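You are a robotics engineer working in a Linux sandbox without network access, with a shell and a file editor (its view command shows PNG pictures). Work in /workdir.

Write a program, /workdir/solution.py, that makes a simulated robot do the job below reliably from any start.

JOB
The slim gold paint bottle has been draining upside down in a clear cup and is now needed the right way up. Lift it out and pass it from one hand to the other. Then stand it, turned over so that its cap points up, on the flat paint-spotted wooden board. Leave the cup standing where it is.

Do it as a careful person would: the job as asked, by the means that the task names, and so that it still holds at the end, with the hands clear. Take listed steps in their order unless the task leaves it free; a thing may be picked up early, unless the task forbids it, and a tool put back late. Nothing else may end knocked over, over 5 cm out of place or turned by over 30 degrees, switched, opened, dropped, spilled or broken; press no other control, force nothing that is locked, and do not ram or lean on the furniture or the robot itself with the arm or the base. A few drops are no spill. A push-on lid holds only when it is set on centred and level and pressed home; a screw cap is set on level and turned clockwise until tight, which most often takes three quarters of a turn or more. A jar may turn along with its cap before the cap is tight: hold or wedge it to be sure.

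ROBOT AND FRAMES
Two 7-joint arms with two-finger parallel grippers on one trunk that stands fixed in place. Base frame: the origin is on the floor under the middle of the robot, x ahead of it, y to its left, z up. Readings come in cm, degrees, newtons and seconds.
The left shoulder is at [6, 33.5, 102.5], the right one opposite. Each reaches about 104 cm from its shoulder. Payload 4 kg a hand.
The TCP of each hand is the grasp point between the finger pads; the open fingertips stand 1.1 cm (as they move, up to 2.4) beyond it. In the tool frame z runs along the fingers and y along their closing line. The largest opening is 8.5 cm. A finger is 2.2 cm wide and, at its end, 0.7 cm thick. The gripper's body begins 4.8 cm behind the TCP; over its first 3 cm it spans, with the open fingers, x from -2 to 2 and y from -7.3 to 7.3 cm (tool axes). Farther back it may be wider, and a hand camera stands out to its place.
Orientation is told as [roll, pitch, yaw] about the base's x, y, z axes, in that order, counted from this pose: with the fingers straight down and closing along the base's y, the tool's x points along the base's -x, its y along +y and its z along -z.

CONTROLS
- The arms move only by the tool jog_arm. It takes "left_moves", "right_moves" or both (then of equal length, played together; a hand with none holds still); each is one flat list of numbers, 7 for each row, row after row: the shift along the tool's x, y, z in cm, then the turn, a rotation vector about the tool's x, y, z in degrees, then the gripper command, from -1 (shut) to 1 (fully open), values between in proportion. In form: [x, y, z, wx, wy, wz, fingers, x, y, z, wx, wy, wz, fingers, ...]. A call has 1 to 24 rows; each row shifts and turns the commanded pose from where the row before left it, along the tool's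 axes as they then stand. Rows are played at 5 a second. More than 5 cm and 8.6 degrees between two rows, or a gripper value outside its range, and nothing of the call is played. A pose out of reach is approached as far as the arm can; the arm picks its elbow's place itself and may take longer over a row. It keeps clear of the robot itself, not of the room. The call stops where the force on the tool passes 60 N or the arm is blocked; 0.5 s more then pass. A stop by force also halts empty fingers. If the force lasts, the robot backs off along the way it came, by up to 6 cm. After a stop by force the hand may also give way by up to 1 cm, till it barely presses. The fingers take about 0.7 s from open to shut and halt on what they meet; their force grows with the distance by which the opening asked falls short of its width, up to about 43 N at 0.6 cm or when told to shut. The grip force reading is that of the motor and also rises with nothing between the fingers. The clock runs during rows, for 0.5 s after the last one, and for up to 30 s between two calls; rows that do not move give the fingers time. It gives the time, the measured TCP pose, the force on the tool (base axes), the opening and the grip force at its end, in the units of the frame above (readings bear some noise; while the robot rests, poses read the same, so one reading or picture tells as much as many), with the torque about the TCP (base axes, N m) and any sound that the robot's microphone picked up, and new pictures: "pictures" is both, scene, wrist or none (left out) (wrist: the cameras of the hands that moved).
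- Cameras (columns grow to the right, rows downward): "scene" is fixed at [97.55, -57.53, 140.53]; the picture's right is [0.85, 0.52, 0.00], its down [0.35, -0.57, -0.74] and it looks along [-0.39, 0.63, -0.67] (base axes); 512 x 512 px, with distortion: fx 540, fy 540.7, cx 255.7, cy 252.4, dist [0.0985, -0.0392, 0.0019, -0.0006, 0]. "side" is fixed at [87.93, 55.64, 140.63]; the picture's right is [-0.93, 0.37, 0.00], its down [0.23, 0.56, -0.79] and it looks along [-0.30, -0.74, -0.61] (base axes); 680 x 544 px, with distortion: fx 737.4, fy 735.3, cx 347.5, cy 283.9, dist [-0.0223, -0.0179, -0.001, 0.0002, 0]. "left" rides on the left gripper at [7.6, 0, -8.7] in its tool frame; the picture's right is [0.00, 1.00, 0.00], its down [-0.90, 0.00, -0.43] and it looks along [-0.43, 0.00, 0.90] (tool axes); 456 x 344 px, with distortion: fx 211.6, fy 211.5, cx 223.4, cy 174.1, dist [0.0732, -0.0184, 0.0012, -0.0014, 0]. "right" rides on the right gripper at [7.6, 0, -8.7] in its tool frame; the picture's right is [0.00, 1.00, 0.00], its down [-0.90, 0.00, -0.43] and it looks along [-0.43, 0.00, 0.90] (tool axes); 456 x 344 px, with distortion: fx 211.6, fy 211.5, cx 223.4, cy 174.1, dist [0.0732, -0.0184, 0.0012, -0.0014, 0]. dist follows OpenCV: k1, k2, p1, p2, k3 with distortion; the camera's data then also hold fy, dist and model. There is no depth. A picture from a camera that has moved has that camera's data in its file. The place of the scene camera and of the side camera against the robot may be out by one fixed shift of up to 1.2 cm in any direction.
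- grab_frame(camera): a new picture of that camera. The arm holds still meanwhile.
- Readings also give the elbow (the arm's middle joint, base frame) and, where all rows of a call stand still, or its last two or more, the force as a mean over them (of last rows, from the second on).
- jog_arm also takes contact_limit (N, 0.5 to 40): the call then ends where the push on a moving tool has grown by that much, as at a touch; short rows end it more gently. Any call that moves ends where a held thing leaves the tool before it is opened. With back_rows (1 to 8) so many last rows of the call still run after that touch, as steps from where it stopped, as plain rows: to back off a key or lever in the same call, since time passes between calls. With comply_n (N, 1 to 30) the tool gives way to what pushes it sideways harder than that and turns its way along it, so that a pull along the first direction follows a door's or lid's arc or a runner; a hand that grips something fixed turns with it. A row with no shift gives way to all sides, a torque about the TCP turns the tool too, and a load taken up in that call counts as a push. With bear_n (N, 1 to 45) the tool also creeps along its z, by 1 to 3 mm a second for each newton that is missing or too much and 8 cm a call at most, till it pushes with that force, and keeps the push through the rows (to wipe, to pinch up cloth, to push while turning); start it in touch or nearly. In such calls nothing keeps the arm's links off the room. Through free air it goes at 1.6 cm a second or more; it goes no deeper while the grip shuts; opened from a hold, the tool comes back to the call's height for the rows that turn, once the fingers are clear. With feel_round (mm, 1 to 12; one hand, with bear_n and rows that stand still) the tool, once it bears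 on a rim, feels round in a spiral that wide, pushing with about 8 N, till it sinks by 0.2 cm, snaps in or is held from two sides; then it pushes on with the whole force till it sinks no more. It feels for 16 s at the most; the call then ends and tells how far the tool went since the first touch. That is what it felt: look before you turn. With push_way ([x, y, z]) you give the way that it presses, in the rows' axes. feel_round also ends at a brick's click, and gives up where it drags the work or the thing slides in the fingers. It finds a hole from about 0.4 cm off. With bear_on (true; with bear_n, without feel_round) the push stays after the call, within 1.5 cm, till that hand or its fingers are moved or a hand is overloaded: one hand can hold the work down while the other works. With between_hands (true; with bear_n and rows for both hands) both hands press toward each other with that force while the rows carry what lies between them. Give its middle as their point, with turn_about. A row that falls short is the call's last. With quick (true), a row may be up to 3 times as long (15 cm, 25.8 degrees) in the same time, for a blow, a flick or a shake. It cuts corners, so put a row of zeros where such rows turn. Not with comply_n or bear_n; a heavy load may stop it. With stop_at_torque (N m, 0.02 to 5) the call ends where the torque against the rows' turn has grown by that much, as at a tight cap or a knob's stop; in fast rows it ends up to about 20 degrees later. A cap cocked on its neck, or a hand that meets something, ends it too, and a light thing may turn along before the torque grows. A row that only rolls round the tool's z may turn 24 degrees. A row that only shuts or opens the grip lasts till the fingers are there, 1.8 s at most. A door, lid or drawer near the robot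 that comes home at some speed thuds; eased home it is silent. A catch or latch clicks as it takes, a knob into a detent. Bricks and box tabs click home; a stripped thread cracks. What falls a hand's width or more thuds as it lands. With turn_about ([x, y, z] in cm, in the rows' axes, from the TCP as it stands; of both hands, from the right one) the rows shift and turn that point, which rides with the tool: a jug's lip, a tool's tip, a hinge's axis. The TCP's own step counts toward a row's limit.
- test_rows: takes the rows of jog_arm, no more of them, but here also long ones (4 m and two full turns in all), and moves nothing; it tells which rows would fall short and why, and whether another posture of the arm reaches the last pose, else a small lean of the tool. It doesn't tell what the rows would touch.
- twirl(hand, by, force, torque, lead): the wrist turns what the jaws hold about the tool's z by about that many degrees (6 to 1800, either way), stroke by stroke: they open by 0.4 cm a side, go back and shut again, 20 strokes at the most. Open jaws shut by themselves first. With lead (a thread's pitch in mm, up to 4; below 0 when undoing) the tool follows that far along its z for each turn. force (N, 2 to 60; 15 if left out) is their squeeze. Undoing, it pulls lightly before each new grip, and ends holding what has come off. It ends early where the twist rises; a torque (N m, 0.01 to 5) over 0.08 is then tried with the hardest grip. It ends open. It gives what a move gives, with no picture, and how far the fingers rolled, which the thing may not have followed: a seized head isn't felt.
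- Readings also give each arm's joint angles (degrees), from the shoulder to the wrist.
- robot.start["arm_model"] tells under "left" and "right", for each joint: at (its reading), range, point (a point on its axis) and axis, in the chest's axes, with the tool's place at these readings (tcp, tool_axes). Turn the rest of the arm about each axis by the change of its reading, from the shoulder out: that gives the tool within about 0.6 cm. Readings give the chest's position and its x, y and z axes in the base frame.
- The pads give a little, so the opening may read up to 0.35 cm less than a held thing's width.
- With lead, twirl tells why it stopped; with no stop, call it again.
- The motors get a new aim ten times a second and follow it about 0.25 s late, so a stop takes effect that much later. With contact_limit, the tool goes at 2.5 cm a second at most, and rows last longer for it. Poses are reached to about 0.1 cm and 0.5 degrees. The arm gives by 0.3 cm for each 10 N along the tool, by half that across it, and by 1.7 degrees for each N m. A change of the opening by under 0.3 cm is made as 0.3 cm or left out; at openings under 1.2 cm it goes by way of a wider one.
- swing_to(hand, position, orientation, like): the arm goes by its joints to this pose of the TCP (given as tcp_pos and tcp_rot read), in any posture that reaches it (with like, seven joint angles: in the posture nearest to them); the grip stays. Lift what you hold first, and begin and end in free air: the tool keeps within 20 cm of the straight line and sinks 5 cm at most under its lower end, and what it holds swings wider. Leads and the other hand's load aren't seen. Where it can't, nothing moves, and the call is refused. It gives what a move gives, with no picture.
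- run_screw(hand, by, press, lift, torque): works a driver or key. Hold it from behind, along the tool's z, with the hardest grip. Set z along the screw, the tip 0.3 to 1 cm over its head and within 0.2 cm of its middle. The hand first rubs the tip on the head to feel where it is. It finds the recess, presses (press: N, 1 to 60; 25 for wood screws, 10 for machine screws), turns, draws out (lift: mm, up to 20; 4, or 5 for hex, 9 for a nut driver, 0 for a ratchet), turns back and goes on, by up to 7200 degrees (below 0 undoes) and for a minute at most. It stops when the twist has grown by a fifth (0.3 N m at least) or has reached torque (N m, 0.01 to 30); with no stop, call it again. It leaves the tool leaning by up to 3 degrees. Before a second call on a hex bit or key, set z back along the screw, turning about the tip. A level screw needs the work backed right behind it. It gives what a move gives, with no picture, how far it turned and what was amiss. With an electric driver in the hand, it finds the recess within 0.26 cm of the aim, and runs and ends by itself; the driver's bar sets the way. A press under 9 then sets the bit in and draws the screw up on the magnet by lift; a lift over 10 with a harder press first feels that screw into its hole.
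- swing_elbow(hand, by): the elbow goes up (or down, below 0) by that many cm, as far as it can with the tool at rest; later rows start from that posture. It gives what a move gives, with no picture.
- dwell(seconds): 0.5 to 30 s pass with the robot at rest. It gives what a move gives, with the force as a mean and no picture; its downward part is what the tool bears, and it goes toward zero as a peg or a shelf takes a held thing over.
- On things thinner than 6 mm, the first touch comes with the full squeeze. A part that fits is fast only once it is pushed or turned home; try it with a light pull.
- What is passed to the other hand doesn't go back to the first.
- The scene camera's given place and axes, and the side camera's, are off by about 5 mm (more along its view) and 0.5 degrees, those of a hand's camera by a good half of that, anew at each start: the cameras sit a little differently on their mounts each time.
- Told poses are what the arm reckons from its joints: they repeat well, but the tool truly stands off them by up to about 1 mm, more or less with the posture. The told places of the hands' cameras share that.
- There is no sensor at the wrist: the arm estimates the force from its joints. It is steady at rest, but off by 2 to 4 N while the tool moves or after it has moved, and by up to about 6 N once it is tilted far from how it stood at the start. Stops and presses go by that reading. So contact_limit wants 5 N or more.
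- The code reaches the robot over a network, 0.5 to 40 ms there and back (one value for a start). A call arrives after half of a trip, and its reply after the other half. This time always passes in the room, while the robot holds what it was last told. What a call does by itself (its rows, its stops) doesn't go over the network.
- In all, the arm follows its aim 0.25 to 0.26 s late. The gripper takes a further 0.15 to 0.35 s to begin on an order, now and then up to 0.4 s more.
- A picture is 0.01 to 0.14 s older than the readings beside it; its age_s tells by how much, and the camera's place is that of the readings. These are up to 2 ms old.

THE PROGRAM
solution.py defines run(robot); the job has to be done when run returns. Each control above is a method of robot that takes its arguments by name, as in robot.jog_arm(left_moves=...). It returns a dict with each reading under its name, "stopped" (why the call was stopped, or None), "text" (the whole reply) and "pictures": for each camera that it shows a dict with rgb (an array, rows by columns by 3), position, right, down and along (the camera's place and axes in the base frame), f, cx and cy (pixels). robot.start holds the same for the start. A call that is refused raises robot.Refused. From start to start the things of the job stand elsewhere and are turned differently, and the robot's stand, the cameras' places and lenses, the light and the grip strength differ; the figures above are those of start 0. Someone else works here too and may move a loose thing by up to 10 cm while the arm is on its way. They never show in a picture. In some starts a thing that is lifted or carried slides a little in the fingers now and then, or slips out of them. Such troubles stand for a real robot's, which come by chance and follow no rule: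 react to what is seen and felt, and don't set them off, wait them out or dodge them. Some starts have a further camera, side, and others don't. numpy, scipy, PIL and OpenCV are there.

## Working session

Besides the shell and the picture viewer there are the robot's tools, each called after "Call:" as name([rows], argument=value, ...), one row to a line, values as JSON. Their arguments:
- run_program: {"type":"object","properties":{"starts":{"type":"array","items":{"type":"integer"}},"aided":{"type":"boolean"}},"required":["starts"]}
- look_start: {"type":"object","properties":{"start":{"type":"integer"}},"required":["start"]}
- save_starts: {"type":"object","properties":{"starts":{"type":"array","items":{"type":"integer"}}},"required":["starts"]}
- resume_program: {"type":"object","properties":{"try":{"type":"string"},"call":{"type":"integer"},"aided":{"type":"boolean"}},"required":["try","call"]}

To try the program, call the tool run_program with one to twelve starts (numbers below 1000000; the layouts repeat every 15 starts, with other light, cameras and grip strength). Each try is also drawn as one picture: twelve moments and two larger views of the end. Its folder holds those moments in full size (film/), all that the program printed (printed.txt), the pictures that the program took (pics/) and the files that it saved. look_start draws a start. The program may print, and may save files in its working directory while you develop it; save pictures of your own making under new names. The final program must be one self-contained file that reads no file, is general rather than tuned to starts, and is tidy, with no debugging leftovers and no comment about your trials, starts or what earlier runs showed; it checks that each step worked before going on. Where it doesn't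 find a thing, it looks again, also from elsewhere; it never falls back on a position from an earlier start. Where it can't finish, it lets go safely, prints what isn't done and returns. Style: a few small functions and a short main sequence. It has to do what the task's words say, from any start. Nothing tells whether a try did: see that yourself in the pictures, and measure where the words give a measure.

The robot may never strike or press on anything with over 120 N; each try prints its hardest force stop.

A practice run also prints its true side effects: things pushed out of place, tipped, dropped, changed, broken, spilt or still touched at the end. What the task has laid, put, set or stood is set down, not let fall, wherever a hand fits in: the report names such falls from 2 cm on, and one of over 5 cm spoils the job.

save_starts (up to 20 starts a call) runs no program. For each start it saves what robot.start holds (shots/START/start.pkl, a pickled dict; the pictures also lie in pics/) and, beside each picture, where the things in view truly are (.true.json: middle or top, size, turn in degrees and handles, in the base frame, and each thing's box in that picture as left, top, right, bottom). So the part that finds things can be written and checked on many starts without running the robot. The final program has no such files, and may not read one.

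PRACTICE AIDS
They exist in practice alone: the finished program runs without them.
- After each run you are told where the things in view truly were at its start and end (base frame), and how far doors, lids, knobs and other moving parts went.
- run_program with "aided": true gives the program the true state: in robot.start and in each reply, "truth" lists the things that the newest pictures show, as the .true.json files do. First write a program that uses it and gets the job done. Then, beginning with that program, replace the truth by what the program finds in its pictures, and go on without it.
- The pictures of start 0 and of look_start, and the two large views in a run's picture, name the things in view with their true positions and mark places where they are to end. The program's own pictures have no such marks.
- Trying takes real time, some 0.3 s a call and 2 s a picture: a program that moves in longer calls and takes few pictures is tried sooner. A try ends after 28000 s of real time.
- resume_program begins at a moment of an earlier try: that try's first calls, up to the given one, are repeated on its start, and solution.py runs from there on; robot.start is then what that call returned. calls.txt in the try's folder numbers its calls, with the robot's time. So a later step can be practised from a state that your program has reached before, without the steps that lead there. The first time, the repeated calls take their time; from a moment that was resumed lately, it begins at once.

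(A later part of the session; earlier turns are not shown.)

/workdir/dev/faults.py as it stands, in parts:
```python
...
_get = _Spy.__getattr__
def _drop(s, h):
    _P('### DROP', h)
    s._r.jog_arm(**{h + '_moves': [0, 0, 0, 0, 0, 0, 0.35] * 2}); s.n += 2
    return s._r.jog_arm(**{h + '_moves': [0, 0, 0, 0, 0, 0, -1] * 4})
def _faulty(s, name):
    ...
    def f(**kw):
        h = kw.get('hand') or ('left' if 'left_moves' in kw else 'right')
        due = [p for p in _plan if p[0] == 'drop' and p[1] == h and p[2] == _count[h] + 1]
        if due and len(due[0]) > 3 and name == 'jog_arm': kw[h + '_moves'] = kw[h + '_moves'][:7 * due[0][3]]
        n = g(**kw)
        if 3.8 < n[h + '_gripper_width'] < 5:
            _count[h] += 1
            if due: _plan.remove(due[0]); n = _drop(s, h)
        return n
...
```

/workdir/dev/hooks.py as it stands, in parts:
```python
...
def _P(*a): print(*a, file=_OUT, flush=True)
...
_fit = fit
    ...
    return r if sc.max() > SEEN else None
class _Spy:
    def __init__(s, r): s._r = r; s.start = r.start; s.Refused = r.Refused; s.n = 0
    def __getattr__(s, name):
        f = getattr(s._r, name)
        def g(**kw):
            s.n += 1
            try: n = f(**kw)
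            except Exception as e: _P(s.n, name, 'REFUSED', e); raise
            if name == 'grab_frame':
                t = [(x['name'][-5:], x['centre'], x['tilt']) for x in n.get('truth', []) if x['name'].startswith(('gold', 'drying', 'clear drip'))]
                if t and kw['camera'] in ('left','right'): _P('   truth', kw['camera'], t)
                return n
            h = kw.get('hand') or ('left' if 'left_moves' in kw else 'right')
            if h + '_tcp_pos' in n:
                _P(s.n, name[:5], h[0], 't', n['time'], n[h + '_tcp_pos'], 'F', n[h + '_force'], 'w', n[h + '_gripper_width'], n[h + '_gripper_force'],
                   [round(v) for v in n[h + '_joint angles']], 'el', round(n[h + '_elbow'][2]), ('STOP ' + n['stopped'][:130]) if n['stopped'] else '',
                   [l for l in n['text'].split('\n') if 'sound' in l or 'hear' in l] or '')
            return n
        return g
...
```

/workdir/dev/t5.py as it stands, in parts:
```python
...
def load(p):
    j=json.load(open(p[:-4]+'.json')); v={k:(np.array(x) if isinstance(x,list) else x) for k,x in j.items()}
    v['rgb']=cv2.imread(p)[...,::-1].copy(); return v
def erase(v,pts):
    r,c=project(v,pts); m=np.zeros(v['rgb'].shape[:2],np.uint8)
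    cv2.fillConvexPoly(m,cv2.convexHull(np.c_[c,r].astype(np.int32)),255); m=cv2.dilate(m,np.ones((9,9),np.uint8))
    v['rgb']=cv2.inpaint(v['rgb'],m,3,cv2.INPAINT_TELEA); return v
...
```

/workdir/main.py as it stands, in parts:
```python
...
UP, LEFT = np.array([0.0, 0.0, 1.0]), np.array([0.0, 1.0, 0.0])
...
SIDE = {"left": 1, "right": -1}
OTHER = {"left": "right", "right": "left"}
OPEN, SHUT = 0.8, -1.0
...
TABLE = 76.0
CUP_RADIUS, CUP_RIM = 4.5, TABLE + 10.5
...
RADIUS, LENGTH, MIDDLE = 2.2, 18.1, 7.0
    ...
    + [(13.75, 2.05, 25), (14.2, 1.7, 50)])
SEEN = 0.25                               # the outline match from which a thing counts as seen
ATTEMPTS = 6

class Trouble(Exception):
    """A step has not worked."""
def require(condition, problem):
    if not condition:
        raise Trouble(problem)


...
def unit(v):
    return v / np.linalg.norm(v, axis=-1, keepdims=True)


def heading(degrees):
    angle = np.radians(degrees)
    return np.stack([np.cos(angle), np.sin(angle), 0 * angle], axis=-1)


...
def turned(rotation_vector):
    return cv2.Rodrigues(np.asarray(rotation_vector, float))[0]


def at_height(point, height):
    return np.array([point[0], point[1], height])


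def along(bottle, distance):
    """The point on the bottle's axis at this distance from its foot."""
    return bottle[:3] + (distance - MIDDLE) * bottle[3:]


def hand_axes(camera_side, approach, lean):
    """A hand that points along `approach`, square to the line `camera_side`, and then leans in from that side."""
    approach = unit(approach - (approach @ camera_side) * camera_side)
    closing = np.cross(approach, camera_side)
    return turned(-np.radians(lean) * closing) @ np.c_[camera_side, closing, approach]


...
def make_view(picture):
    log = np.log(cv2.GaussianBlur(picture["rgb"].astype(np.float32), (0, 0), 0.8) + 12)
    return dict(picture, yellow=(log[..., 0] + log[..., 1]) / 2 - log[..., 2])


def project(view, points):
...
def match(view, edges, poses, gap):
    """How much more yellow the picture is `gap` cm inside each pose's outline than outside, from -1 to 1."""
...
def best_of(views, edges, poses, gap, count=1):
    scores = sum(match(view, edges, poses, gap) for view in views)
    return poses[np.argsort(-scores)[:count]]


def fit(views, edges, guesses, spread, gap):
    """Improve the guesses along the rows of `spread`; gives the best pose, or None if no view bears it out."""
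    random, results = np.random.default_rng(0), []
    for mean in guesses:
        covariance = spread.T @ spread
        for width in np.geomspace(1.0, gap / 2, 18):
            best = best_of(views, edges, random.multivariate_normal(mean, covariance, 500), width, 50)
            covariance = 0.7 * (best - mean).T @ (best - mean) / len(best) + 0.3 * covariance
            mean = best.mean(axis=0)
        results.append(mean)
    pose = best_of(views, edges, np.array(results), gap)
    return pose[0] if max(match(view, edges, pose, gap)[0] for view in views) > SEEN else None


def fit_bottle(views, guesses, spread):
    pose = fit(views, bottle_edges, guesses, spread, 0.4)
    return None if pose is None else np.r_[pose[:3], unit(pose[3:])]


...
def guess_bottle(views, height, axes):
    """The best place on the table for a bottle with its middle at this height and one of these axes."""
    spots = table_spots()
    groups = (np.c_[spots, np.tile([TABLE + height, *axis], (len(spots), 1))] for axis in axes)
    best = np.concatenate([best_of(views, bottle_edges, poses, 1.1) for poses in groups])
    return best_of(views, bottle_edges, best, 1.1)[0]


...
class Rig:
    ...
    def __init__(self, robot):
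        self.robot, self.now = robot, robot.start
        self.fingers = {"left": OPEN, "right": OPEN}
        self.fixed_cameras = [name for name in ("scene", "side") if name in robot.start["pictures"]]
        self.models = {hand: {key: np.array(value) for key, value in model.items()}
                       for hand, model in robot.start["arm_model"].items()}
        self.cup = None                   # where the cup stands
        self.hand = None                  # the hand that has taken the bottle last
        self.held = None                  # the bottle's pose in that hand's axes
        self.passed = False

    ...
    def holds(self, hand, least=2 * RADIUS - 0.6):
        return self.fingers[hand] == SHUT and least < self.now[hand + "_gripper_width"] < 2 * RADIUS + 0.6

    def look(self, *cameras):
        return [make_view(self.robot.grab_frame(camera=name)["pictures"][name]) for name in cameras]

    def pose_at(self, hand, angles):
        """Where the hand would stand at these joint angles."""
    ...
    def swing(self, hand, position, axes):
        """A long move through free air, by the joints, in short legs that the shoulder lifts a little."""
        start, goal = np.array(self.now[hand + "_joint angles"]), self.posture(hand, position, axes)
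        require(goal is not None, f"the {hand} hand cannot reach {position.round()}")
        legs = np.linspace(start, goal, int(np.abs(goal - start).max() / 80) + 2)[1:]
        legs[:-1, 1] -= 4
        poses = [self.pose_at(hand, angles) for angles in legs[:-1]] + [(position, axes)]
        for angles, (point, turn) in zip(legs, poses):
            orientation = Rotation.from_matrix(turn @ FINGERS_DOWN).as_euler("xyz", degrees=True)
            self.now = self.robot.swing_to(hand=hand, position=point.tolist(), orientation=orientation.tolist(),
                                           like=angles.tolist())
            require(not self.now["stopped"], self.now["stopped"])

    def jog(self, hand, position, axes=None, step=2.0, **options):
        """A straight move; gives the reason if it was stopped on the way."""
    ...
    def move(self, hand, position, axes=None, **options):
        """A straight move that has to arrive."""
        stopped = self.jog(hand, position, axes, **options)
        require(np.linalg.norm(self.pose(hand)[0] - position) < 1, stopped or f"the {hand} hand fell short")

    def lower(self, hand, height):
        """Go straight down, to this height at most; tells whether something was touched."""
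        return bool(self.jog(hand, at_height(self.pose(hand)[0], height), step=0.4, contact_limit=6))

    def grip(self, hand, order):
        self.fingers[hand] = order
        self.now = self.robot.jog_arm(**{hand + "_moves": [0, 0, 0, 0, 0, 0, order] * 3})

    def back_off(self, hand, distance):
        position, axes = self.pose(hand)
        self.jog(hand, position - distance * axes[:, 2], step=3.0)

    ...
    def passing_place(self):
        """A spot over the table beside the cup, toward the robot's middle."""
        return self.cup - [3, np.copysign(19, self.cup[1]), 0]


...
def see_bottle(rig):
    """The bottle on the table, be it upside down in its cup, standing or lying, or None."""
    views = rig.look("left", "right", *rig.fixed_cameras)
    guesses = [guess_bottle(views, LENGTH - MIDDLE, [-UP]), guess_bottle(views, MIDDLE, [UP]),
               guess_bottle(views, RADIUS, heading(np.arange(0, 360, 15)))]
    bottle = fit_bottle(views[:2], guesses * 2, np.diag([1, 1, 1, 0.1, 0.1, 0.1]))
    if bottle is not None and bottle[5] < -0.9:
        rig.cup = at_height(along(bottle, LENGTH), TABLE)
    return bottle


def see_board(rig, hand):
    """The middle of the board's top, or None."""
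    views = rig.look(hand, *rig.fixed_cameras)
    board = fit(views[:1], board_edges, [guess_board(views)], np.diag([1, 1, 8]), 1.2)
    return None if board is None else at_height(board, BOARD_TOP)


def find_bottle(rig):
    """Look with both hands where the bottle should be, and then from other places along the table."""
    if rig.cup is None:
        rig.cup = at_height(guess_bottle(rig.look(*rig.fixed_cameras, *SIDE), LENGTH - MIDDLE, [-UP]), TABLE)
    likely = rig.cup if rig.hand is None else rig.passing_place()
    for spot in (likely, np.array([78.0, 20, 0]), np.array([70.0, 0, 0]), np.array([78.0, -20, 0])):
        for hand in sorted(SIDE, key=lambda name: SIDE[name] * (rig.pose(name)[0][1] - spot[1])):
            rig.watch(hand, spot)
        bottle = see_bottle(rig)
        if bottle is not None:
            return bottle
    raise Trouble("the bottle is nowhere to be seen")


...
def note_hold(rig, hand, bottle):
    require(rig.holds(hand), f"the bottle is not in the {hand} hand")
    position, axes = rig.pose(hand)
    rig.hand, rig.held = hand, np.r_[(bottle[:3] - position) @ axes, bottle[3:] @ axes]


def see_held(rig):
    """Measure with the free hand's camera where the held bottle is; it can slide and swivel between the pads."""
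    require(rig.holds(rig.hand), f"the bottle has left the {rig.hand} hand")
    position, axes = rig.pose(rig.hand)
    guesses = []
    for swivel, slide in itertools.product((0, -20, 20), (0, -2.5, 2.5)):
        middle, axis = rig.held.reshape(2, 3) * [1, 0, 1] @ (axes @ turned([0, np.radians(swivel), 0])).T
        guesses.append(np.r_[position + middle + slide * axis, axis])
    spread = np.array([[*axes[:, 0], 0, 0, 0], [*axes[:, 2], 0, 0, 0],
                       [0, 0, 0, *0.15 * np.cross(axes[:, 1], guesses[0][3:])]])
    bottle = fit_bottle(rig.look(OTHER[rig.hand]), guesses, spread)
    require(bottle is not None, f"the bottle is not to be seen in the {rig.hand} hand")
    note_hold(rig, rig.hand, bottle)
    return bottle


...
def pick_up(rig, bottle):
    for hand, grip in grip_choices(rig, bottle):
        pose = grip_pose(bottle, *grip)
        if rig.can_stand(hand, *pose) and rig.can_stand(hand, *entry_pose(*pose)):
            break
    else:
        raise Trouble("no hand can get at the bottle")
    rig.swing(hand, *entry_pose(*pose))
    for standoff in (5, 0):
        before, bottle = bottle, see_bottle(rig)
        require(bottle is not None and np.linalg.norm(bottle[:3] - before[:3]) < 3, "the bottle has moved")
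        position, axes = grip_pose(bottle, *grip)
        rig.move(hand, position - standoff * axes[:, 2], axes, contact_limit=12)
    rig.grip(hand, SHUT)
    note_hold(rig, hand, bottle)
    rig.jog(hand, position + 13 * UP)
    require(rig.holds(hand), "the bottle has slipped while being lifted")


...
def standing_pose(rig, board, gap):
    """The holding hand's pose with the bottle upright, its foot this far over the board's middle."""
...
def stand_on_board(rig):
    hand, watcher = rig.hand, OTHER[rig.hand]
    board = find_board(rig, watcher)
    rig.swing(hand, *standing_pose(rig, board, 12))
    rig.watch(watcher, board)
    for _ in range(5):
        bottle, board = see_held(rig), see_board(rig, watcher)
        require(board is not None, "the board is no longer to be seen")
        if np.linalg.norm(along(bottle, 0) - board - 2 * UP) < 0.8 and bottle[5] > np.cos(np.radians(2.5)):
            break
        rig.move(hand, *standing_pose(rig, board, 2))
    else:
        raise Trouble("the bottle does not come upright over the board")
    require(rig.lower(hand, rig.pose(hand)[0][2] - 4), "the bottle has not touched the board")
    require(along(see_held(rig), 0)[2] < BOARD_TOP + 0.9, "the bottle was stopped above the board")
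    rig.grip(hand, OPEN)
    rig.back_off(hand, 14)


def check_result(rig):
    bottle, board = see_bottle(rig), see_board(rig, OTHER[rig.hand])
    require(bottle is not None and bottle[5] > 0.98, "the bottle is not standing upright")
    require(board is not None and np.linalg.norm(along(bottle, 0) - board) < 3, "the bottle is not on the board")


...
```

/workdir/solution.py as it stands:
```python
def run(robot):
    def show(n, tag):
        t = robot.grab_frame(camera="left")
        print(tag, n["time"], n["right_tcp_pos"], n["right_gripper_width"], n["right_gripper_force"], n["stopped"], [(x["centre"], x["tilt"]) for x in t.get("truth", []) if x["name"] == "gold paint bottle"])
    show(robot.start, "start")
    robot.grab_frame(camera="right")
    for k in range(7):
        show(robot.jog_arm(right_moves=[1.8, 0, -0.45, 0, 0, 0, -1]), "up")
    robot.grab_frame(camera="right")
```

```bash
cd /workdir && cat > dev/t6.py <<'E'
import sys,glob,json,re,pickle; sys.path.insert(0,'/workdir'); sys.path.insert(0,'/workdir/dev')
from t5 import *
def sets(d):
    P=sorted(glob.glob(d+'/pics/*.png')); n=len(glob.glob(d+'/pics/000*.png')); P=[p for p in P if int(p.split('/')[-1][:3])>4]
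    k=lambda p:p.split('_')[-1][:-4]
    return [P[i:i+n] for i in range(len(P)-2) if [k(p) for p in P[i:i+3]]==['left','right','scene']]
def run1(views):
    main.SEEN=-9
    guesses=[guess_bottle(views,LENGTH-MIDDLE,[-UP]),guess_bottle(views,MIDDLE,[UP]),guess_bottle(views,RADIUS,heading(np.arange(0,360,15)))]
    out=[]
    for g in guesses:
        r=fit_bottle(views[:2],[g,g],np.diag([1,1,1,.1,.1,.1]))
        out.append((g,r,[match(v,bottle_edges,r[None],0.4)[0] for v in views],[match(v,bottle_edges,r[None],1.2)[0] for v in views]))
    return out
def job(P):
    cv2.setNumThreads(1)
    real=run1([make_view(load(p)) for p in P]); b=max(real,key=lambda o:sum(o[3]))[1]
    e1=unit(np.cross(b[3:],[.3,.5,.1])); e2=np.cross(b[3:],e1)
    pts=np.array([along(b,s)+2.7*(np.cos(a)*e1+np.sin(a)*e2) for s in(-.3,18) for a in np.arange(0,6.3,.5)])
    vs=[]
    for p in P:
        v=load(p); r,c=project(v,pts)
        vs.append(make_view(erase(v,pts) if np.abs(np.r_[r,c]).max()<3000 else v))
    return P[0],real,run1(vs)
if __name__=='__main__':
    S=[]
    for d in sorted(glob.glob('runs/011_*'))[:6]: s=sets(d); S+=[s[0],s[2],s[-1]]
    for k in (15,16,17,19,20): S+=sets('runs/013_start%d'%k)[3:6]
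    R=Pool(2).map(job,S); pickle.dump(R,open('dev/t6.pkl','wb'))
    f=lambda o:'%-38s %-24s %-24s'%(' '.join('%.1f'%x for x in o[1][:3])+' z%.2f'%o[1][5]+' moved %.1f'%np.linalg.norm(o[0][:3]-o[1][:3]),' '.join('%.2f'%x for x in o[2]),' '.join('%.2f'%x for x in o[3]))
    for p,a,b in R:
        print(p.split('/')[1][9:].ljust(7),p.split('/')[-1][:3],f(max(a,key=lambda o:sum(o[3]))),'||',f(max(b,key=lambda o:sum(o[3]))))
E
OMP_NUM_THREADS=1 python dev/t6.py
```

```text
1001    012 79.3 9.1 87.4 z-0.99 moved 1.2         0.40 0.38 0.09 0.37      0.50 0.47 0.35 0.45      || 60.3 -4.6 78.0 z-0.24 moved 1.1        0.12 0.15 0.03 0.03      0.19 0.20 0.06 0.09     
1001    024 79.4 8.9 87.4 z-0.99 moved 1.1         0.50 0.36 0.14 0.32      0.55 0.47 0.37 0.42      || 73.9 -3.7 79.8 z0.63 moved 3.1         0.28 0.17 0.04 0.06      0.34 0.22 0.12 0.13     
1001    074 73.5 -2.7 83.4 z1.00 moved 0.7         0.32 0.52 0.14 0.45      0.49 0.57 0.43 0.53      || 59.3 3.0 81.3 z-0.80 moved 7.2         0.15 0.26 0.01 0.01      0.19 0.23 0.02 0.04     
123459  011 74.0 3.7 87.4 z-0.99 moved 0.7         0.44 0.42 0.11 0.23      0.53 0.47 0.36 0.50      || 102.4 6.7 76.8 z-0.27 moved 2.1        0.21 0.26 0.05 0.12      0.39 0.48 0.12 0.35     
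123459  023 74.1 3.7 87.3 z-0.99 moved 0.5         0.46 0.41 0.15 0.21      0.57 0.48 0.37 0.43      || 95.7 8.6 81.3 z0.59 moved 6.1          0.47 0.12 0.02 0.02      0.54 0.25 0.07 0.07     
123459  072 73.7 -31.1 83.9 z1.00 moved 1.2        0.44 0.51 0.04 0.17      0.59 0.57 0.24 0.44      || 103.5 -49.3 82.9 z0.99 moved 2.1       0.20 0.14 0.05 0.08      0.41 0.17 0.13 0.21     
200     012 84.4 8.8 87.2 z-0.99 moved 1.1         0.42 0.41 -0.02 0.28     0.50 0.50 0.02 0.43      || 80.3 -11.7 80.1 z0.41 moved 3.8        0.19 0.10 0.07 -0.01     0.30 0.12 0.15 -0.01    
200     024 84.3 8.9 87.2 z-0.99 moved 1.0         0.47 0.39 0.02 0.12      0.56 0.49 0.06 0.15      || 79.9 -11.1 81.3 z0.82 moved 2.9        0.11 0.37 0.01 0.05      0.17 0.35 0.04 0.09     
200     073 85.7 -15.1 83.4 z1.00 moved 1.0        0.46 0.52 0.00 0.50      0.59 0.57 0.03 0.60      || 105.4 -4.8 77.9 z0.36 moved 3.9        0.24 0.14 0.02 -0.02     0.19 0.24 0.14 0.07     
250000  012 79.4 14.1 87.5 z-0.99 moved 0.6        0.41 0.42 0.03 0.25      0.52 0.50 0.08 0.45      || 71.7 -9.5 78.1 z0.22 moved 1.0         0.14 0.12 0.01 0.03      0.29 0.15 0.10 0.16     
250000  024 79.5 13.9 87.5 z-0.99 moved 0.6        0.46 0.38 0.04 0.27      0.56 0.50 0.06 0.43      || 72.1 -9.3 76.8 z0.03 moved 2.6         0.18 0.12 0.03 0.07      0.22 0.14 0.04 0.13     
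250000  074 72.1 -12.7 83.9 z1.00 moved 1.3        0.45 0.54 -0.05 0.29     0.60 0.59 -0.04 0.39     || 58.7 -1.0 82.0 z0.22 moved 4.2         0.20 0.21 0.02 0.00      0.20 0.19 0.11 0.01     
31337   012 79.4 8.7 87.6 z-0.99 moved 0.9         0.42 0.39 0.17 0.28      0.52 0.45 0.49 0.52      || 72.4 -15.4 78.8 z0.17 moved 1.0        0.12 0.10 0.12 0.10      0.26 0.09 0.21 0.22     
31337   024 79.4 8.8 87.5 z-0.99 moved 1.0         0.47 0.38 0.19 0.20      0.57 0.45 0.49 0.37      || 78.2 -14.3 77.5 z0.01 moved 1.1        0.16 0.15 0.10 0.15      0.19 0.18 0.17 0.18     
31337   073 76.4 -19.3 83.9 z1.00 moved 1.0        0.44 0.50 0.06 0.31      0.59 0.57 0.38 0.51      || 73.1 -18.3 76.2 z0.03 moved 2.1        0.15 0.18 0.04 0.07      0.22 0.23 0.13 0.18     
333336  012 84.2 8.8 87.6 z-0.99 moved 1.1         0.44 0.43 0.37 0.13      0.50 0.50 0.54 0.43      || 77.2 -3.2 76.5 z-0.04 moved 1.9        0.11 0.17 0.10 0.09      0.16 0.16 0.13 0.16     
333336  024 84.2 8.9 87.4 z-0.99 moved 1.2         0.49 0.41 0.38 0.05      0.59 0.51 0.49 0.14      || 76.4 -3.5 77.9 z0.10 moved 1.3         0.09 0.17 0.04 0.07      0.15 0.17 0.15 0.20     
333336  074 75.2 -7.5 83.9 z1.00 moved 1.3         0.46 0.53 0.33 0.09      0.57 0.58 0.43 0.34      || 75.1 -7.6 77.1 z0.01 moved 2.5         0.10 0.11 0.02 0.03      0.22 0.18 0.06 0.10     
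15      062 80.5 32.6 80.2 z-0.17 moved 6.4        0.01 0.36 0.05 0.03      -0.00 0.53 0.18 0.16     || 81.9 -14.1 78.0 z-0.27 moved 0.5       0.13 0.18 0.02 0.09      0.25 0.23 0.07 0.16     
15      069 82.4 37.5 78.3 z-0.06 moved 1.2        0.56 0.33 -0.04 0.57     0.58 0.53 0.31 0.68      || 79.8 -14.9 79.7 z0.27 moved 3.7        0.00 0.19 0.02 0.04      0.00 0.21 0.06 0.15     
15      082 80.6 32.9 80.0 z-0.16 moved 6.1        0.01 0.37 0.02 0.04      -0.00 0.52 0.18 0.19     || 81.9 -14.1 78.0 z-0.26 moved 0.5       0.13 0.18 0.02 0.09      0.25 0.23 0.07 0.16     
16      040 87.5 23.3 79.1 z-0.02 moved 1.1        0.38 0.20 0.39 0.21      0.43 0.35 0.52 0.46      || 69.8 -12.2 80.5 z0.78 moved 4.8        0.08 0.32 0.08 0.07      0.20 0.36 0.19 0.13     
16      049 87.6 23.3 79.1 z-0.02 moved 1.0        0.39 0.20 0.39 0.21      0.43 0.35 0.53 0.47      || 69.8 -12.1 80.4 z0.77 moved 4.8        0.08 0.33 0.07 0.08      0.20 0.36 0.19 0.14     
16      058 87.5 23.3 79.1 z-0.02 moved 1.1        0.39 0.20 0.39 0.21      0.43 0.35 0.52 0.46      || 70.6 -12.9 77.9 z0.20 moved 1.7        0.16 0.13 0.10 0.09      0.22 0.16 0.21 0.19     
17      052 67.3 -9.6 78.2 z-0.03 moved 0.5        0.49 0.45 0.37 0.47      0.59 0.47 0.34 0.62      || 109.5 14.8 76.8 z0.50 moved 8.2        0.45 0.13 0.00 -0.00     0.48 0.25 0.00 0.04     
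17      059 67.4 -9.6 78.3 z-0.03 moved 0.6        0.49 0.53 0.34 0.46      0.58 0.48 0.37 0.62      || 108.5 14.8 77.6 z0.50 moved 7.1        0.44 0.21 0.00 -0.04     0.47 0.38 0.00 -0.02    
17      065 67.4 -9.6 78.3 z-0.01 moved 0.6        0.47 0.56 0.39 0.42      0.59 0.52 0.39 0.56      || 73.8 -16.9 79.6 z0.53 moved 2.6        0.06 0.38 0.02 -0.01     0.14 0.37 0.10 0.06     
19      053 77.3 -8.1 83.2 z1.00 moved 0.5         0.49 0.49 0.16 0.45      0.67 0.68 0.58 0.49      || 75.6 -16.5 75.8 z-0.21 moved 2.7       0.15 0.08 0.04 0.08      0.20 0.15 0.14 0.15     
19      059 77.4 -8.2 82.7 z1.00 moved 0.4         0.41 0.58 0.04 0.37      0.61 0.68 0.50 0.52      || 60.2 6.9 79.7 z-0.28 moved 2.0         0.14 0.18 0.04 0.00      0.16 0.19 0.16 0.03     
19      065 77.3 -8.3 82.9 z1.00 moved 0.3         0.39 0.67 0.13 0.50      0.63 0.68 0.54 0.51      || 74.5 -16.5 76.2 z-0.20 moved 2.1       0.08 0.14 0.07 0.07      0.14 0.13 0.16 0.15     
20      069 85.0 -14.8 84.0 z1.00 moved 1.0        0.45 0.47 0.21 0.19      0.59 0.57 0.42 0.26      || 84.7 -7.3 81.2 z0.81 moved 2.5         0.16 0.05 0.18 0.05      0.22 0.07 0.26 0.17     
20      075 85.0 -14.8 84.0 z1.00 moved 1.0        0.45 0.50 0.19 0.18      0.59 0.57 0.42 0.26      || 84.8 -7.5 80.8 z0.77 moved 2.8         0.16 0.05 0.17 0.03      0.24 0.07 0.31 0.22     
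20      081 84.9 -14.8 83.9 z1.00 moved 1.0        0.46 0.51 0.20 0.17      0.59 0.54 0.43 0.25      || 86.4 -14.5 77.1 z0.10 moved 1.1        0.07 0.11 0.09 0.07      0.10 0.18 0.21 0.23     
```

```bash
cd /workdir && cp main.py dev/main_v2.py && python - <<'E'
s=open('main.py').read()
def rep(a,b):
    global s
    assert s.count(a)==1,a
    s=s.replace(a,b)
rep('''SEEN = 0.25                               # the outline match from which a thing counts as seen
''','')
rep('''def hand_axes(camera_side''','''def lowest(bottle):
    """The height of the bottle's lowest point."""
    return min(along(bottle, 0)[2], along(bottle, LENGTH)[2]) - RADIUS * np.linalg.norm(bottle[3:5])


def hand_axes(camera_side''')
rep('''def fit(views, edges, guesses, spread, gap):
    """Improve the guesses along the rows of `spread`; gives the best pose, or None if no view bears it out."""''',
'''def fit(views, edges, guesses, spread, gap, least):
    """Improve the guesses along the rows of `spread`; gives the best pose, or None if its match is under `least`."""''')
rep('''    return pose[0] if max(match(view, edges, pose, gap)[0] for view in views) > SEEN else None


def fit_bottle(views, guesses, spread):
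    pose = fit(views, bottle_edges, guesses, spread, 0.4)''','''    return pose[0] if np.mean([match(view, edges, pose, gap) for view in views]) > least else None


def fit_bottle(views, guesses, spread, least):
    pose = fit(views, bottle_edges, guesses, spread, 0.4, least)''')
rep('''        self.hand = None                  # the hand that has taken the bottle last
''','''        self.last_seen = None             # where the bottle was seen last
        self.hand = None                  # the hand that has taken it last
''')
rep('''in short legs that the shoulder lifts a little."""''','''in short legs that stay above the straight line."""''')
rep('''        legs[:-1, 1] -= 4
        poses = [self.pose_at(hand, angles) for angles in legs[:-1]] + [(position, axes)]
        for angles, (point, turn) in zip(legs, poses):
''','''        floors = np.linspace(self.pose(hand)[0][2], position[2], len(legs) + 1)[1:-1] + 3
        poses = [self.pose_at(hand, angles) for angles in legs[:-1]]
        poses = [(at_height(point, max(point[2], floor)), turn) for (point, turn), floor in zip(poses, floors)]
        for angles, (point, turn) in zip(legs, [*poses, (position, axes)]):
''')
rep('''    bottle = fit_bottle(views[:2], guesses * 2, np.diag([1, 1, 1, 0.1, 0.1, 0.1]))
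    if bottle is not None and bottle[5] < -0.9:
        rig.cup''','''    bottle = fit_bottle(views[:2], guesses * 2, np.diag([1, 1, 1, 0.1, 0.1, 0.1]), least=0.3)
    if bottle is None or abs(lowest(bottle) - TABLE) > 2 or 0.3 < abs(bottle[5]) < 0.9:
        return None
    rig.last_seen = bottle[:3]
    if bottle[5] < -0.9:
        rig.cup''')
rep('''np.diag([1, 1, 8]), 1.2)''','''np.diag([1, 1, 8]), gap=1.2, least=0.24)''')
rep('''    """Look with both hands where the bottle should be, and then from other places along the table."""
    if rig.cup is None:
        rig.cup = at_height(guess_bottle(rig.look(*rig.fixed_cameras, *SIDE), LENGTH - MIDDLE, [-UP]), TABLE)
    likely = rig.cup if rig.hand is None else rig.passing_place()
    for spot in (likely, np.array([78.0, 20, 0]), np.array([70.0, 0, 0]), np.array([78.0, -20, 0])):
''','''    """Look with both hands where the bottle was seen last, and then at other places along the table."""
    if rig.last_seen is None:
        glimpse = guess_bottle(rig.look(*rig.fixed_cameras, *SIDE), LENGTH - MIDDLE, [-UP])
        rig.cup = rig.last_seen = at_height(glimpse, TABLE)
    for spot in (rig.last_seen, *(np.array([78.0, y, TABLE]) for y in (0, 18, 35, -18, -35))):
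''')
rep('''    rig.hand, rig.held = hand, np.r_[(bottle[:3] - position) @ axes, bottle[3:] @ axes]
''','''    rig.hand, rig.last_seen = hand, bottle[:3]
    rig.held = np.r_[(bottle[:3] - position) @ axes, bottle[3:] @ axes]
''')
rep('''    guesses = []
    for swivel, slide in itertools.product((0, -20, 20), (0, -2.5, 2.5)):
        middle, axis = rig.held.reshape(2, 3) * [1, 0, 1] @ (axes @ turned([0, np.radians(swivel), 0])).T
        guesses.append(np.r_[position + middle + slide * axis, axis])
    spread = np.array([[*axes[:, 0], 0, 0, 0], [*axes[:, 2], 0, 0, 0],
                       [0, 0, 0, *0.15 * np.cross(axes[:, 1], guesses[0][3:])]])
    bottle = fit_bottle(rig.look(OTHER[rig.hand]), guesses, spread)
''','''    views, poses = rig.look(OTHER[rig.hand]), []
    for swivel, slide in itertools.product(np.radians(np.arange(-45, 46, 5)), range(-9, 10)):
        middle, axis = rig.held.reshape(2, 3) * [1, 0, 1] @ (axes @ turned([0, swivel, 0])).T
        poses.append(np.r_[position + middle + slide * axis, axis])
    guesses = best_of(views, bottle_edges, np.array(poses), gap=1.1, count=4)
    spread = np.array([[*axes[:, 0], 0, 0, 0], [*axes[:, 2], 0, 0, 0],
                       [0, 0, 0, *0.15 * np.cross(axes[:, 1], guesses[0][3:])]])
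    bottle = fit_bottle(views, guesses, spread, least=0.22)
''')
rep('''    rig.jog(hand, position + 13 * UP)
    require(rig.holds(hand), "the bottle has slipped while being lifted")
''','''    for _ in range(3):
        rig.jog(hand, rig.pose(hand)[0] + (CUP_RIM + 3 - lowest(bottle)) * UP)
        bottle = see_held(rig)
        if lowest(bottle) > CUP_RIM + 1.5:
            return
    raise Trouble("the bottle does not rise above the cup's rim")
''')
a=s.index('    for _ in range(5):\n'); b=s.index('def check_result')
s=s[:a]+'''    touching = False
    for _ in range(8):
        bottle, board = see_held(rig), see_board(rig, watcher)
        require(board is not None, "the board is no longer to be seen")
        foot, tilt = along(bottle, 0) - board, np.degrees(np.arccos(bottle[5]))
        if touching and foot[2] < 0.9 and np.linalg.norm(foot) < 2.5 and tilt < 6:
            rig.grip(hand, OPEN)
            rig.back_off(hand, 14)
            return
        in_line = np.linalg.norm(foot - 2 * UP) < 0.8 and tilt < 2.5
        touching = in_line and rig.lower(hand, rig.pose(hand)[0][2] - 4)
        if not touching:
            rig.move(hand, *standing_pose(rig, board, 2))
    raise Trouble("the bottle does not come to stand on the board")


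'''+s[b:]
open('main.py','w').write(s)

h=open('dev/hooks.py').read()
a=h.index('def fit('); b=h.index('class _Spy')
h=h[:a]+'''def fit(views, edges, guesses, spread, gap, least):
    r = _fit(views, edges, guesses, spread, gap, -9)
    sc = np.array([match(v, edges, r[None], gap)[0] for v in views]); _P('   fit', edges.__name__, r, sc)
    return r if sc.mean() > least else None
'''+h[b:]
open('dev/hooks.py','w').write(h)
f=open('dev/faults.py').read()
f=f.replace('''def _drop(s, h):
    _P('### DROP', h)
''','''def _drop(s, h, p):
    _P('### DROP', h)
    if p[0] == 'toss': s._r.jog_arm(**{h + '_moves': [0, 0, 0, p[3], p[4], p[5], -1] * 6}); s.n += 1
''').replace("p[0] == 'drop' and","p[0] in ('drop', 'toss') and").replace("if due and len(due[0]) > 3","if due and len(due[0]) == 4").replace("n = _drop(s, h)","n = _drop(s, h, due[0])")
f=f.replace("[0, 0, 0, 0, 0, 0, 0.35] * 2","[0, 0, 0, 0, 0, 0, 0.6] * 4")
f+='''_see_held = see_held
_held_n = [0]
def see_held(rig):
    _held_n[0] += 1
    if ['blind', _held_n[0]] in _plan: _P('### BLIND'); raise Trouble('injected')
    return _see_held(rig)
'''
open('dev/faults.py','w').write(f)
E
cat > dev/plan.json <<'E'
{"30": [["drop","left",1,2]],
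 "31": [["blind",2]],
 "32": [["blind",4]],
 "33": [["toss","right",0,0,0,8]],
 "34": [["toss","right",1,0,0,-8]],
 "35": [["toss","left",5,0,0,8]],
 "36": [["toss","right",2,0,-6,0]],
 "37": [["drop","left",4]],
 "38": [["blind",1]],
 "39": []}
E
cat main.py dev/hooks.py dev/faults.py > solution.py; python -m pyflakes main.py 2>&1 | head
```

```text
python3.13: No module named pyflakes
```

Call:
run_program(starts=[30,31,32,33,34,35,36,37,38,39], aided=true)

```text
start 30: the program ran to its end; ended at 112 s after 73 calls; force stops 0; side effects: none; picture: runs/020_start30/film.png
truly, at the start (base frame, cm): gold paint bottle middle [84.2, 13.8, 86.4], turned -54.0 degrees; drying board middle [82.5, -16.5, 76.3], turned -4.0 degrees; clear drip cup middle [85.0, 15.0, 81.0], turned -90.0 degrees; gold paint bottle cap middle [84.9, 14.8, 78.1], turned -54.0 degrees
truly, at the end (base frame, cm): gold paint bottle middle [82.4, -16.4, 84.3], turned -62.0 degrees; drying board middle [82.5, -16.5, 76.3], turned -4.0 degrees; gold paint bottle cap middle [82.4, -16.4, 92.7], turned -62.0 degrees; clear drip cup middle [85.1, 15.2, 81.0], turned -90.0 degrees; grey floor tile middle [98.0, -26.0, 76.4], turned -85.0 degrees; single doorway tile middle [98.0, -17.5, 78.9], turned -90.0 degrees; bare floor tile middle [106.5, -26.0, 76.3], turned -93.0 degrees; primed floor tile middle [106.5, -18.0, 76.4], turned -89.0 degrees; red basecoat brush middle [106.5, -8.2, 76.4], turned 5.0 degrees; rough plaster cast middle [101.0, 15.0, 76.6], turned -90.0 degrees; yellow stippling brush middle [105.2, -2.4, 76.4], turned -6.0 degrees; earth stone paint bottle cap middle [112.8, -38.6, 87.0], turned -98.0 degrees; earth stone paint bottle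 middle [112.8, -38.6, 81.1], turned -98.0 degrees
Done: the bottle has changed hands and stands cap up on the board.

start 31: the program ran to its end; ended at 201 s after 112 calls; force stops 0; side effects: none; picture: runs/020_start31/film.png
truly, at the start (base frame, cm): gold paint bottle middle [79.2, 13.8, 86.4], turned -54.0 degrees; drying board middle [74.3, -15.1, 76.3], turned -106.0 degrees
truly, at the end (base frame, cm): gold paint bottle middle [74.0, -15.0, 84.3], turned -46.0 degrees; drying board middle [74.3, -15.1, 76.3], turned -106.0 degrees; gold paint bottle cap middle [74.0, -15.0, 92.7], turned -46.0 degrees; clear drip cup middle [80.0, 15.0, 81.0], turned -90.0 degrees; grey floor tile middle [93.0, -26.0, 76.4], turned -85.0 degrees; single doorway tile middle [93.0, -17.5, 78.9], turned -90.0 degrees; bare floor tile middle [101.5, -26.0, 76.3], turned -93.0 degrees; primed floor tile middle [101.5, -18.0, 76.4], turned -89.0 degrees; red basecoat brush middle [101.5, -8.2, 76.4], turned 5.0 degrees
truly, parts that move: turntable power key slides from 0 (shut) to 2 (open) mm: -0 at the start, -0 to -0 on the way, -0 at the end
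Trouble: injected
Done: the bottle has changed hands and stands cap up on the board.

start 32: the program ran to its end; ended at 188 s after 107 calls; force stops 0; side effects: none; picture: runs/020_start32/film.png
truly, at the start (base frame, cm): gold paint bottle middle [79.2, 8.8, 86.4], turned -54.0 degrees; drying board middle [75.9, -19.0, 76.3], turned 82.0 degrees
truly, at the end (base frame, cm): gold paint bottle middle [75.7, -18.6, 84.3], turned -45.0 degrees; drying board middle [75.9, -19.0, 76.3], turned 83.0 degrees; gold paint bottle cap middle [75.7, -18.6, 92.7], turned -45.0 degrees; clear drip cup middle [80.0, 10.0, 81.0], turned -90.0 degrees; grey floor tile middle [93.0, -31.0, 76.4], turned -85.0 degrees; single doorway tile middle [93.0, -22.5, 78.9], turned -90.0 degrees; primed floor tile middle [101.5, -23.0, 76.4], turned -89.0 degrees; bare floor tile middle [101.5, -31.0, 76.3], turned -93.0 degrees; red basecoat brush middle [101.5, -13.2, 76.4], turned 5.0 degrees; rough plaster cast middle [96.0, 10.0, 76.6], turned -90.0 degrees; yellow stippling brush middle [100.2, -7.4, 76.4], turned -6.0 degrees
Trouble: injected
Done: the bottle has changed hands and stands cap up on the board.

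start 33: the program ran to its end; ended at 319 s after 207 calls; force stops 0; side effects: none; picture: runs/020_start33/film.png
truly, at the start (base frame, cm): gold paint bottle middle [74.2, 3.8, 86.4], turned -54.0 degrees; drying board middle [65.3, -18.9, 76.3], turned 167.0 degrees; clear drip cup middle [75.0, 5.0, 81.0], turned -90.0 degrees; gold paint bottle cap middle [74.9, 4.8, 78.1], turned -54.0 degrees
truly, at the end (base frame, cm): gold paint bottle middle [67.0, -20.8, 84.3], turned -67.0 degrees; drying board middle [65.3, -18.9, 76.3], turned 167.0 degrees; gold paint bottle cap middle [67.0, -20.8, 92.7], turned -67.0 degrees; clear drip cup middle [75.0, 5.0, 81.0], turned -90.0 degrees; single doorway tile middle [88.0, -27.5, 78.9], turned -90.0 degrees; grey floor tile middle [88.0, -36.0, 76.4], turned -85.0 degrees; rough plaster cast middle [91.0, 5.0, 76.6], turned -90.0 degrees; primed floor tile middle [96.5, -28.0, 76.4], turned -89.0 degrees; bare floor tile middle [96.5, -36.0, 76.3], turned -93.0 degrees
truly, parts that move: turntable power key slides from 0 (shut) to 2 (open) mm: -0 at the start, -0 to -0 on the way, -0 at the end; overhead camera turns from -35 (shut) to 35 (open) degrees: -35 at the start, -35 to -35 on the way, -35 at the end
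Trouble: the bottle is not in the right hand
Trouble: the bottle does not come to stand on the board
Done: the bottle has changed hands and stands cap up on the board.

start 34: the program ran to its end; ended at 171 s after 104 calls; force stops 0; side effects: gold paint was dropped, not set down; picture: runs/020_start34/film.png
truly, at the start (base frame, cm): gold paint bottle middle [79.2, 8.8, 86.4], turned -54.0 degrees; drying board middle [71.5, -17.8, 76.3], turned -55.0 degrees
truly, at the end (base frame, cm): gold paint bottle middle [71.4, -17.6, 84.3], turned 0.0 degrees; drying board middle [71.5, -17.8, 76.3], turned -55.0 degrees; gold paint bottle cap middle [71.4, -17.6, 92.7], turned 0.0 degrees; clear drip cup middle [80.0, 10.0, 81.0], turned -90.0 degrees; grey floor tile middle [93.0, -31.0, 76.4], turned -85.0 degrees; single doorway tile middle [93.0, -22.5, 78.9], turned -90.0 degrees; primed floor tile middle [101.5, -23.0, 76.4], turned -89.0 degrees; bare floor tile middle [101.5, -31.0, 76.3], turned -93.0 degrees
Trouble: the bottle has left the right hand
Done: the bottle has changed hands and stands cap up on the board.

start 35: the program ran to its end; ended at 354 s after 194 calls; force stops 0; side effects: none; picture: runs/020_start35/film.png
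truly, at the start (base frame, cm): gold paint bottle middle [84.2, 8.8, 86.4], turned -54.0 degrees; drying board middle [85.5, -15.2, 76.3], turned -96.0 degrees; clear drip cup middle [85.0, 10.0, 81.0], turned -90.0 degrees; gold paint bottle cap middle [84.9, 9.8, 78.1], turned -54.0 degrees
truly, at the end (base frame, cm): gold paint bottle middle [79.2, -7.5, 78.2], turned 156.0 degrees; drying board middle [85.6, -15.3, 76.3], turned -96.0 degrees; gold paint bottle cap middle [82.8, 0.1, 78.1], turned 156.0 degrees; clear drip cup middle [84.3, 10.7, 81.0], turned -84.0 degrees; single doorway tile middle [98.0, -22.5, 78.9], turned -90.0 degrees; grey floor tile middle [98.0, -31.0, 76.4], turned -85.0 degrees; primed floor tile middle [106.5, -23.0, 76.4], turned -89.0 degrees; yellow stippling brush middle [105.2, -7.4, 76.4], turned -6.0 degrees; red basecoat brush middle [106.5, -13.2, 76.4], turned 5.0 degrees; bare floor tile middle [106.5, -31.0, 76.3], turned -93.0 degrees; blue mop brush middle [107.2, -2.8, 76.4], turned 1.0 degrees; stirring rod middle [106.5, 2.5, 76.3], turned 0.0 degrees; rough plaster cast middle [101.0, 10.0, 76.6], turned -90.0 degrees; brown paint pot lid middle [116.5, -21.2, 79.9], turned -90.0 degrees
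Trouble: the bottle has left the left hand
Trouble: it found no way there; nothing moved
Trouble: it found no way there; nothing moved
Trouble: it found no way there; nothing moved
Trouble: it found no way there; nothing moved
Trouble: it found no way there; nothing moved
Not done: the bottle is not standing on the board, nor has it changed hands.

start 36: the program ran to its end; ended at 358 s after 202 calls; force stops 0; side effects: gold paint was dropped, not set down; picture: runs/020_start36/film.png
truly, at the start (base frame, cm): gold paint bottle middle [84.2, 8.9, 86.4], turned -54.0 degrees; drying board middle [75.1, -7.5, 76.3], turned 111.0 degrees
truly, at the end (base frame, cm): gold paint bottle middle [81.6, -8.5, 78.7], turned 148.0 degrees; drying board middle [75.1, -7.5, 76.3], turned 111.0 degrees; gold paint bottle cap middle [86.0, -1.3, 78.7], turned 148.0 degrees; clear drip cup middle [85.0, 10.0, 81.0], turned -90.0 degrees; single doorway tile middle [98.0, -22.5, 78.9], turned -90.0 degrees; yellow stippling brush middle [105.2, -7.4, 76.4], turned -6.0 degrees; rough plaster cast middle [101.0, 10.0, 76.6], turned -90.0 degrees; grey floor tile middle [98.0, -31.0, 76.4], turned -85.0 degrees; red basecoat brush middle [106.5, -13.2, 76.4], turned 5.0 degrees; stirring rod middle [106.5, 2.5, 76.3], turned 0.0 degrees; blue mop brush middle [107.2, -2.8, 76.4], turned 1.0 degrees; primed floor tile middle [106.5, -23.0, 76.4], turned -89.0 degrees; bare floor tile middle [106.5, -31.0, 76.3], turned -93.0 degrees
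Trouble: the bottle has left the right hand
Trouble: the bottle cannot be stood on the board with this grip
Trouble: the bottle cannot be stood on the board with this grip
Trouble: the bottle has left the right hand
Trouble: the bottle cannot be stood on the board with this grip
Trouble: the bottle has left the right hand
Not done: the bottle is not standing on the board.

start 37: the program ran to its end; ended at 165 s after 100 calls; force stops 0; side effects: none; picture: runs/020_start37/film.png
truly, at the start (base frame, cm): gold paint bottle middle [74.2, 13.8, 86.4], turned -54.0 degrees; drying board middle [71.5, -25.5, 76.3], turned 32.0 degrees
truly, at the end (base frame, cm): gold paint bottle middle [71.3, -25.6, 84.3], turned -78.0 degrees; drying board middle [71.5, -25.5, 76.3], turned 32.0 degrees; gold paint bottle cap middle [71.3, -25.6, 92.7], turned -78.0 degrees; single doorway tile middle [88.0, -17.5, 78.9], turned -90.0 degrees; grey floor tile middle [88.0, -26.0, 76.4], turned -85.0 degrees; clear drip cup middle [74.9, 14.9, 81.0], turned -90.0 degrees; primed floor tile middle [96.5, -18.0, 76.4], turned -89.0 degrees; bare floor tile middle [96.5, -26.0, 76.3], turned -93.0 degrees; red basecoat brush middle [96.5, -8.2, 76.4], turned 5.0 degrees; yellow stippling brush middle [95.2, -2.4, 76.4], turned -6.0 degrees
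Trouble: the bottle has left the left hand
Done: the bottle has changed hands and stands cap up on the board.

start 38: the program ran to its end; ended at 175 s after 102 calls; force stops 0; side effects: none; picture: runs/020_start38/film.png
truly, at the start (base frame, cm): gold paint bottle middle [74.2, 8.8, 86.4], turned -54.0 degrees; drying board middle [64.0, -6.1, 76.3], turned 139.0 degrees; clear drip cup middle [75.0, 10.0, 81.0], turned -90.0 degrees; gold paint bottle cap middle [74.9, 9.8, 78.1], turned -54.0 degrees
truly, at the end (base frame, cm): gold paint bottle middle [64.0, -6.2, 84.3], turned -42.0 degrees; drying board middle [64.0, -6.1, 76.3], turned 139.0 degrees; gold paint bottle cap middle [64.0, -6.2, 92.7], turned -42.0 degrees; clear drip cup middle [74.9, 10.0, 81.0], turned -90.0 degrees; single doorway tile middle [88.0, -22.5, 78.9], turned -90.0 degrees; grey floor tile middle [88.0, -31.0, 76.4], turned -85.0 degrees; rough plaster cast middle [91.0, 10.0, 76.6], turned -90.0 degrees
truly, parts that move: turntable power key slides from 0 (shut) to 2 (open) mm: -0 at the start, -0 to -0 on the way, -0 at the end
Trouble: injected
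Done: the bottle has changed hands and stands cap up on the board.

start 39: the program ran to its end; ended at 107 s after 69 calls; force stops 0; side effects: none; picture: runs/020_start39/film.png
truly, at the start (base frame, cm): gold paint bottle middle [74.2, 3.8, 86.4], turned -54.0 degrees; drying board middle [74.0, -31.3, 76.3], turned -150.0 degrees
truly, at the end (base frame, cm): gold paint bottle middle [74.0, -31.4, 84.3], turned -53.0 degrees; drying board middle [74.0, -31.3, 76.3], turned -150.0 degrees; gold paint bottle cap middle [74.0, -31.4, 92.7], turned -53.0 degrees; grey floor tile middle [88.0, -36.0, 76.4], turned -85.0 degrees; single doorway tile middle [88.0, -27.5, 78.9], turned -90.0 degrees; clear drip cup middle [75.0, 5.0, 81.0], turned -90.0 degrees; bare floor tile middle [96.5, -36.0, 76.3], turned -93.0 degrees; primed floor tile middle [96.5, -28.0, 76.4], turned -89.0 degrees; earth stone paint bottle cap middle [102.8, -48.6, 87.0], turned -98.0 degrees; earth stone paint bottle middle [102.8, -48.6, 81.1], turned -98.0 degrees; red basecoat brush middle [96.5, -18.2, 76.4], turned 5.0 degrees; rough plaster cast middle [91.0, 5.0, 76.6], turned -90.0 degrees; black ink pot lid middle [106.5, -35.0, 79.9], turned -90.0 degrees; yellow stippling brush middle [95.2, -12.4, 76.4], turned -6.0 degrees
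Done: the bottle has changed hands and stands cap up on the board.
```

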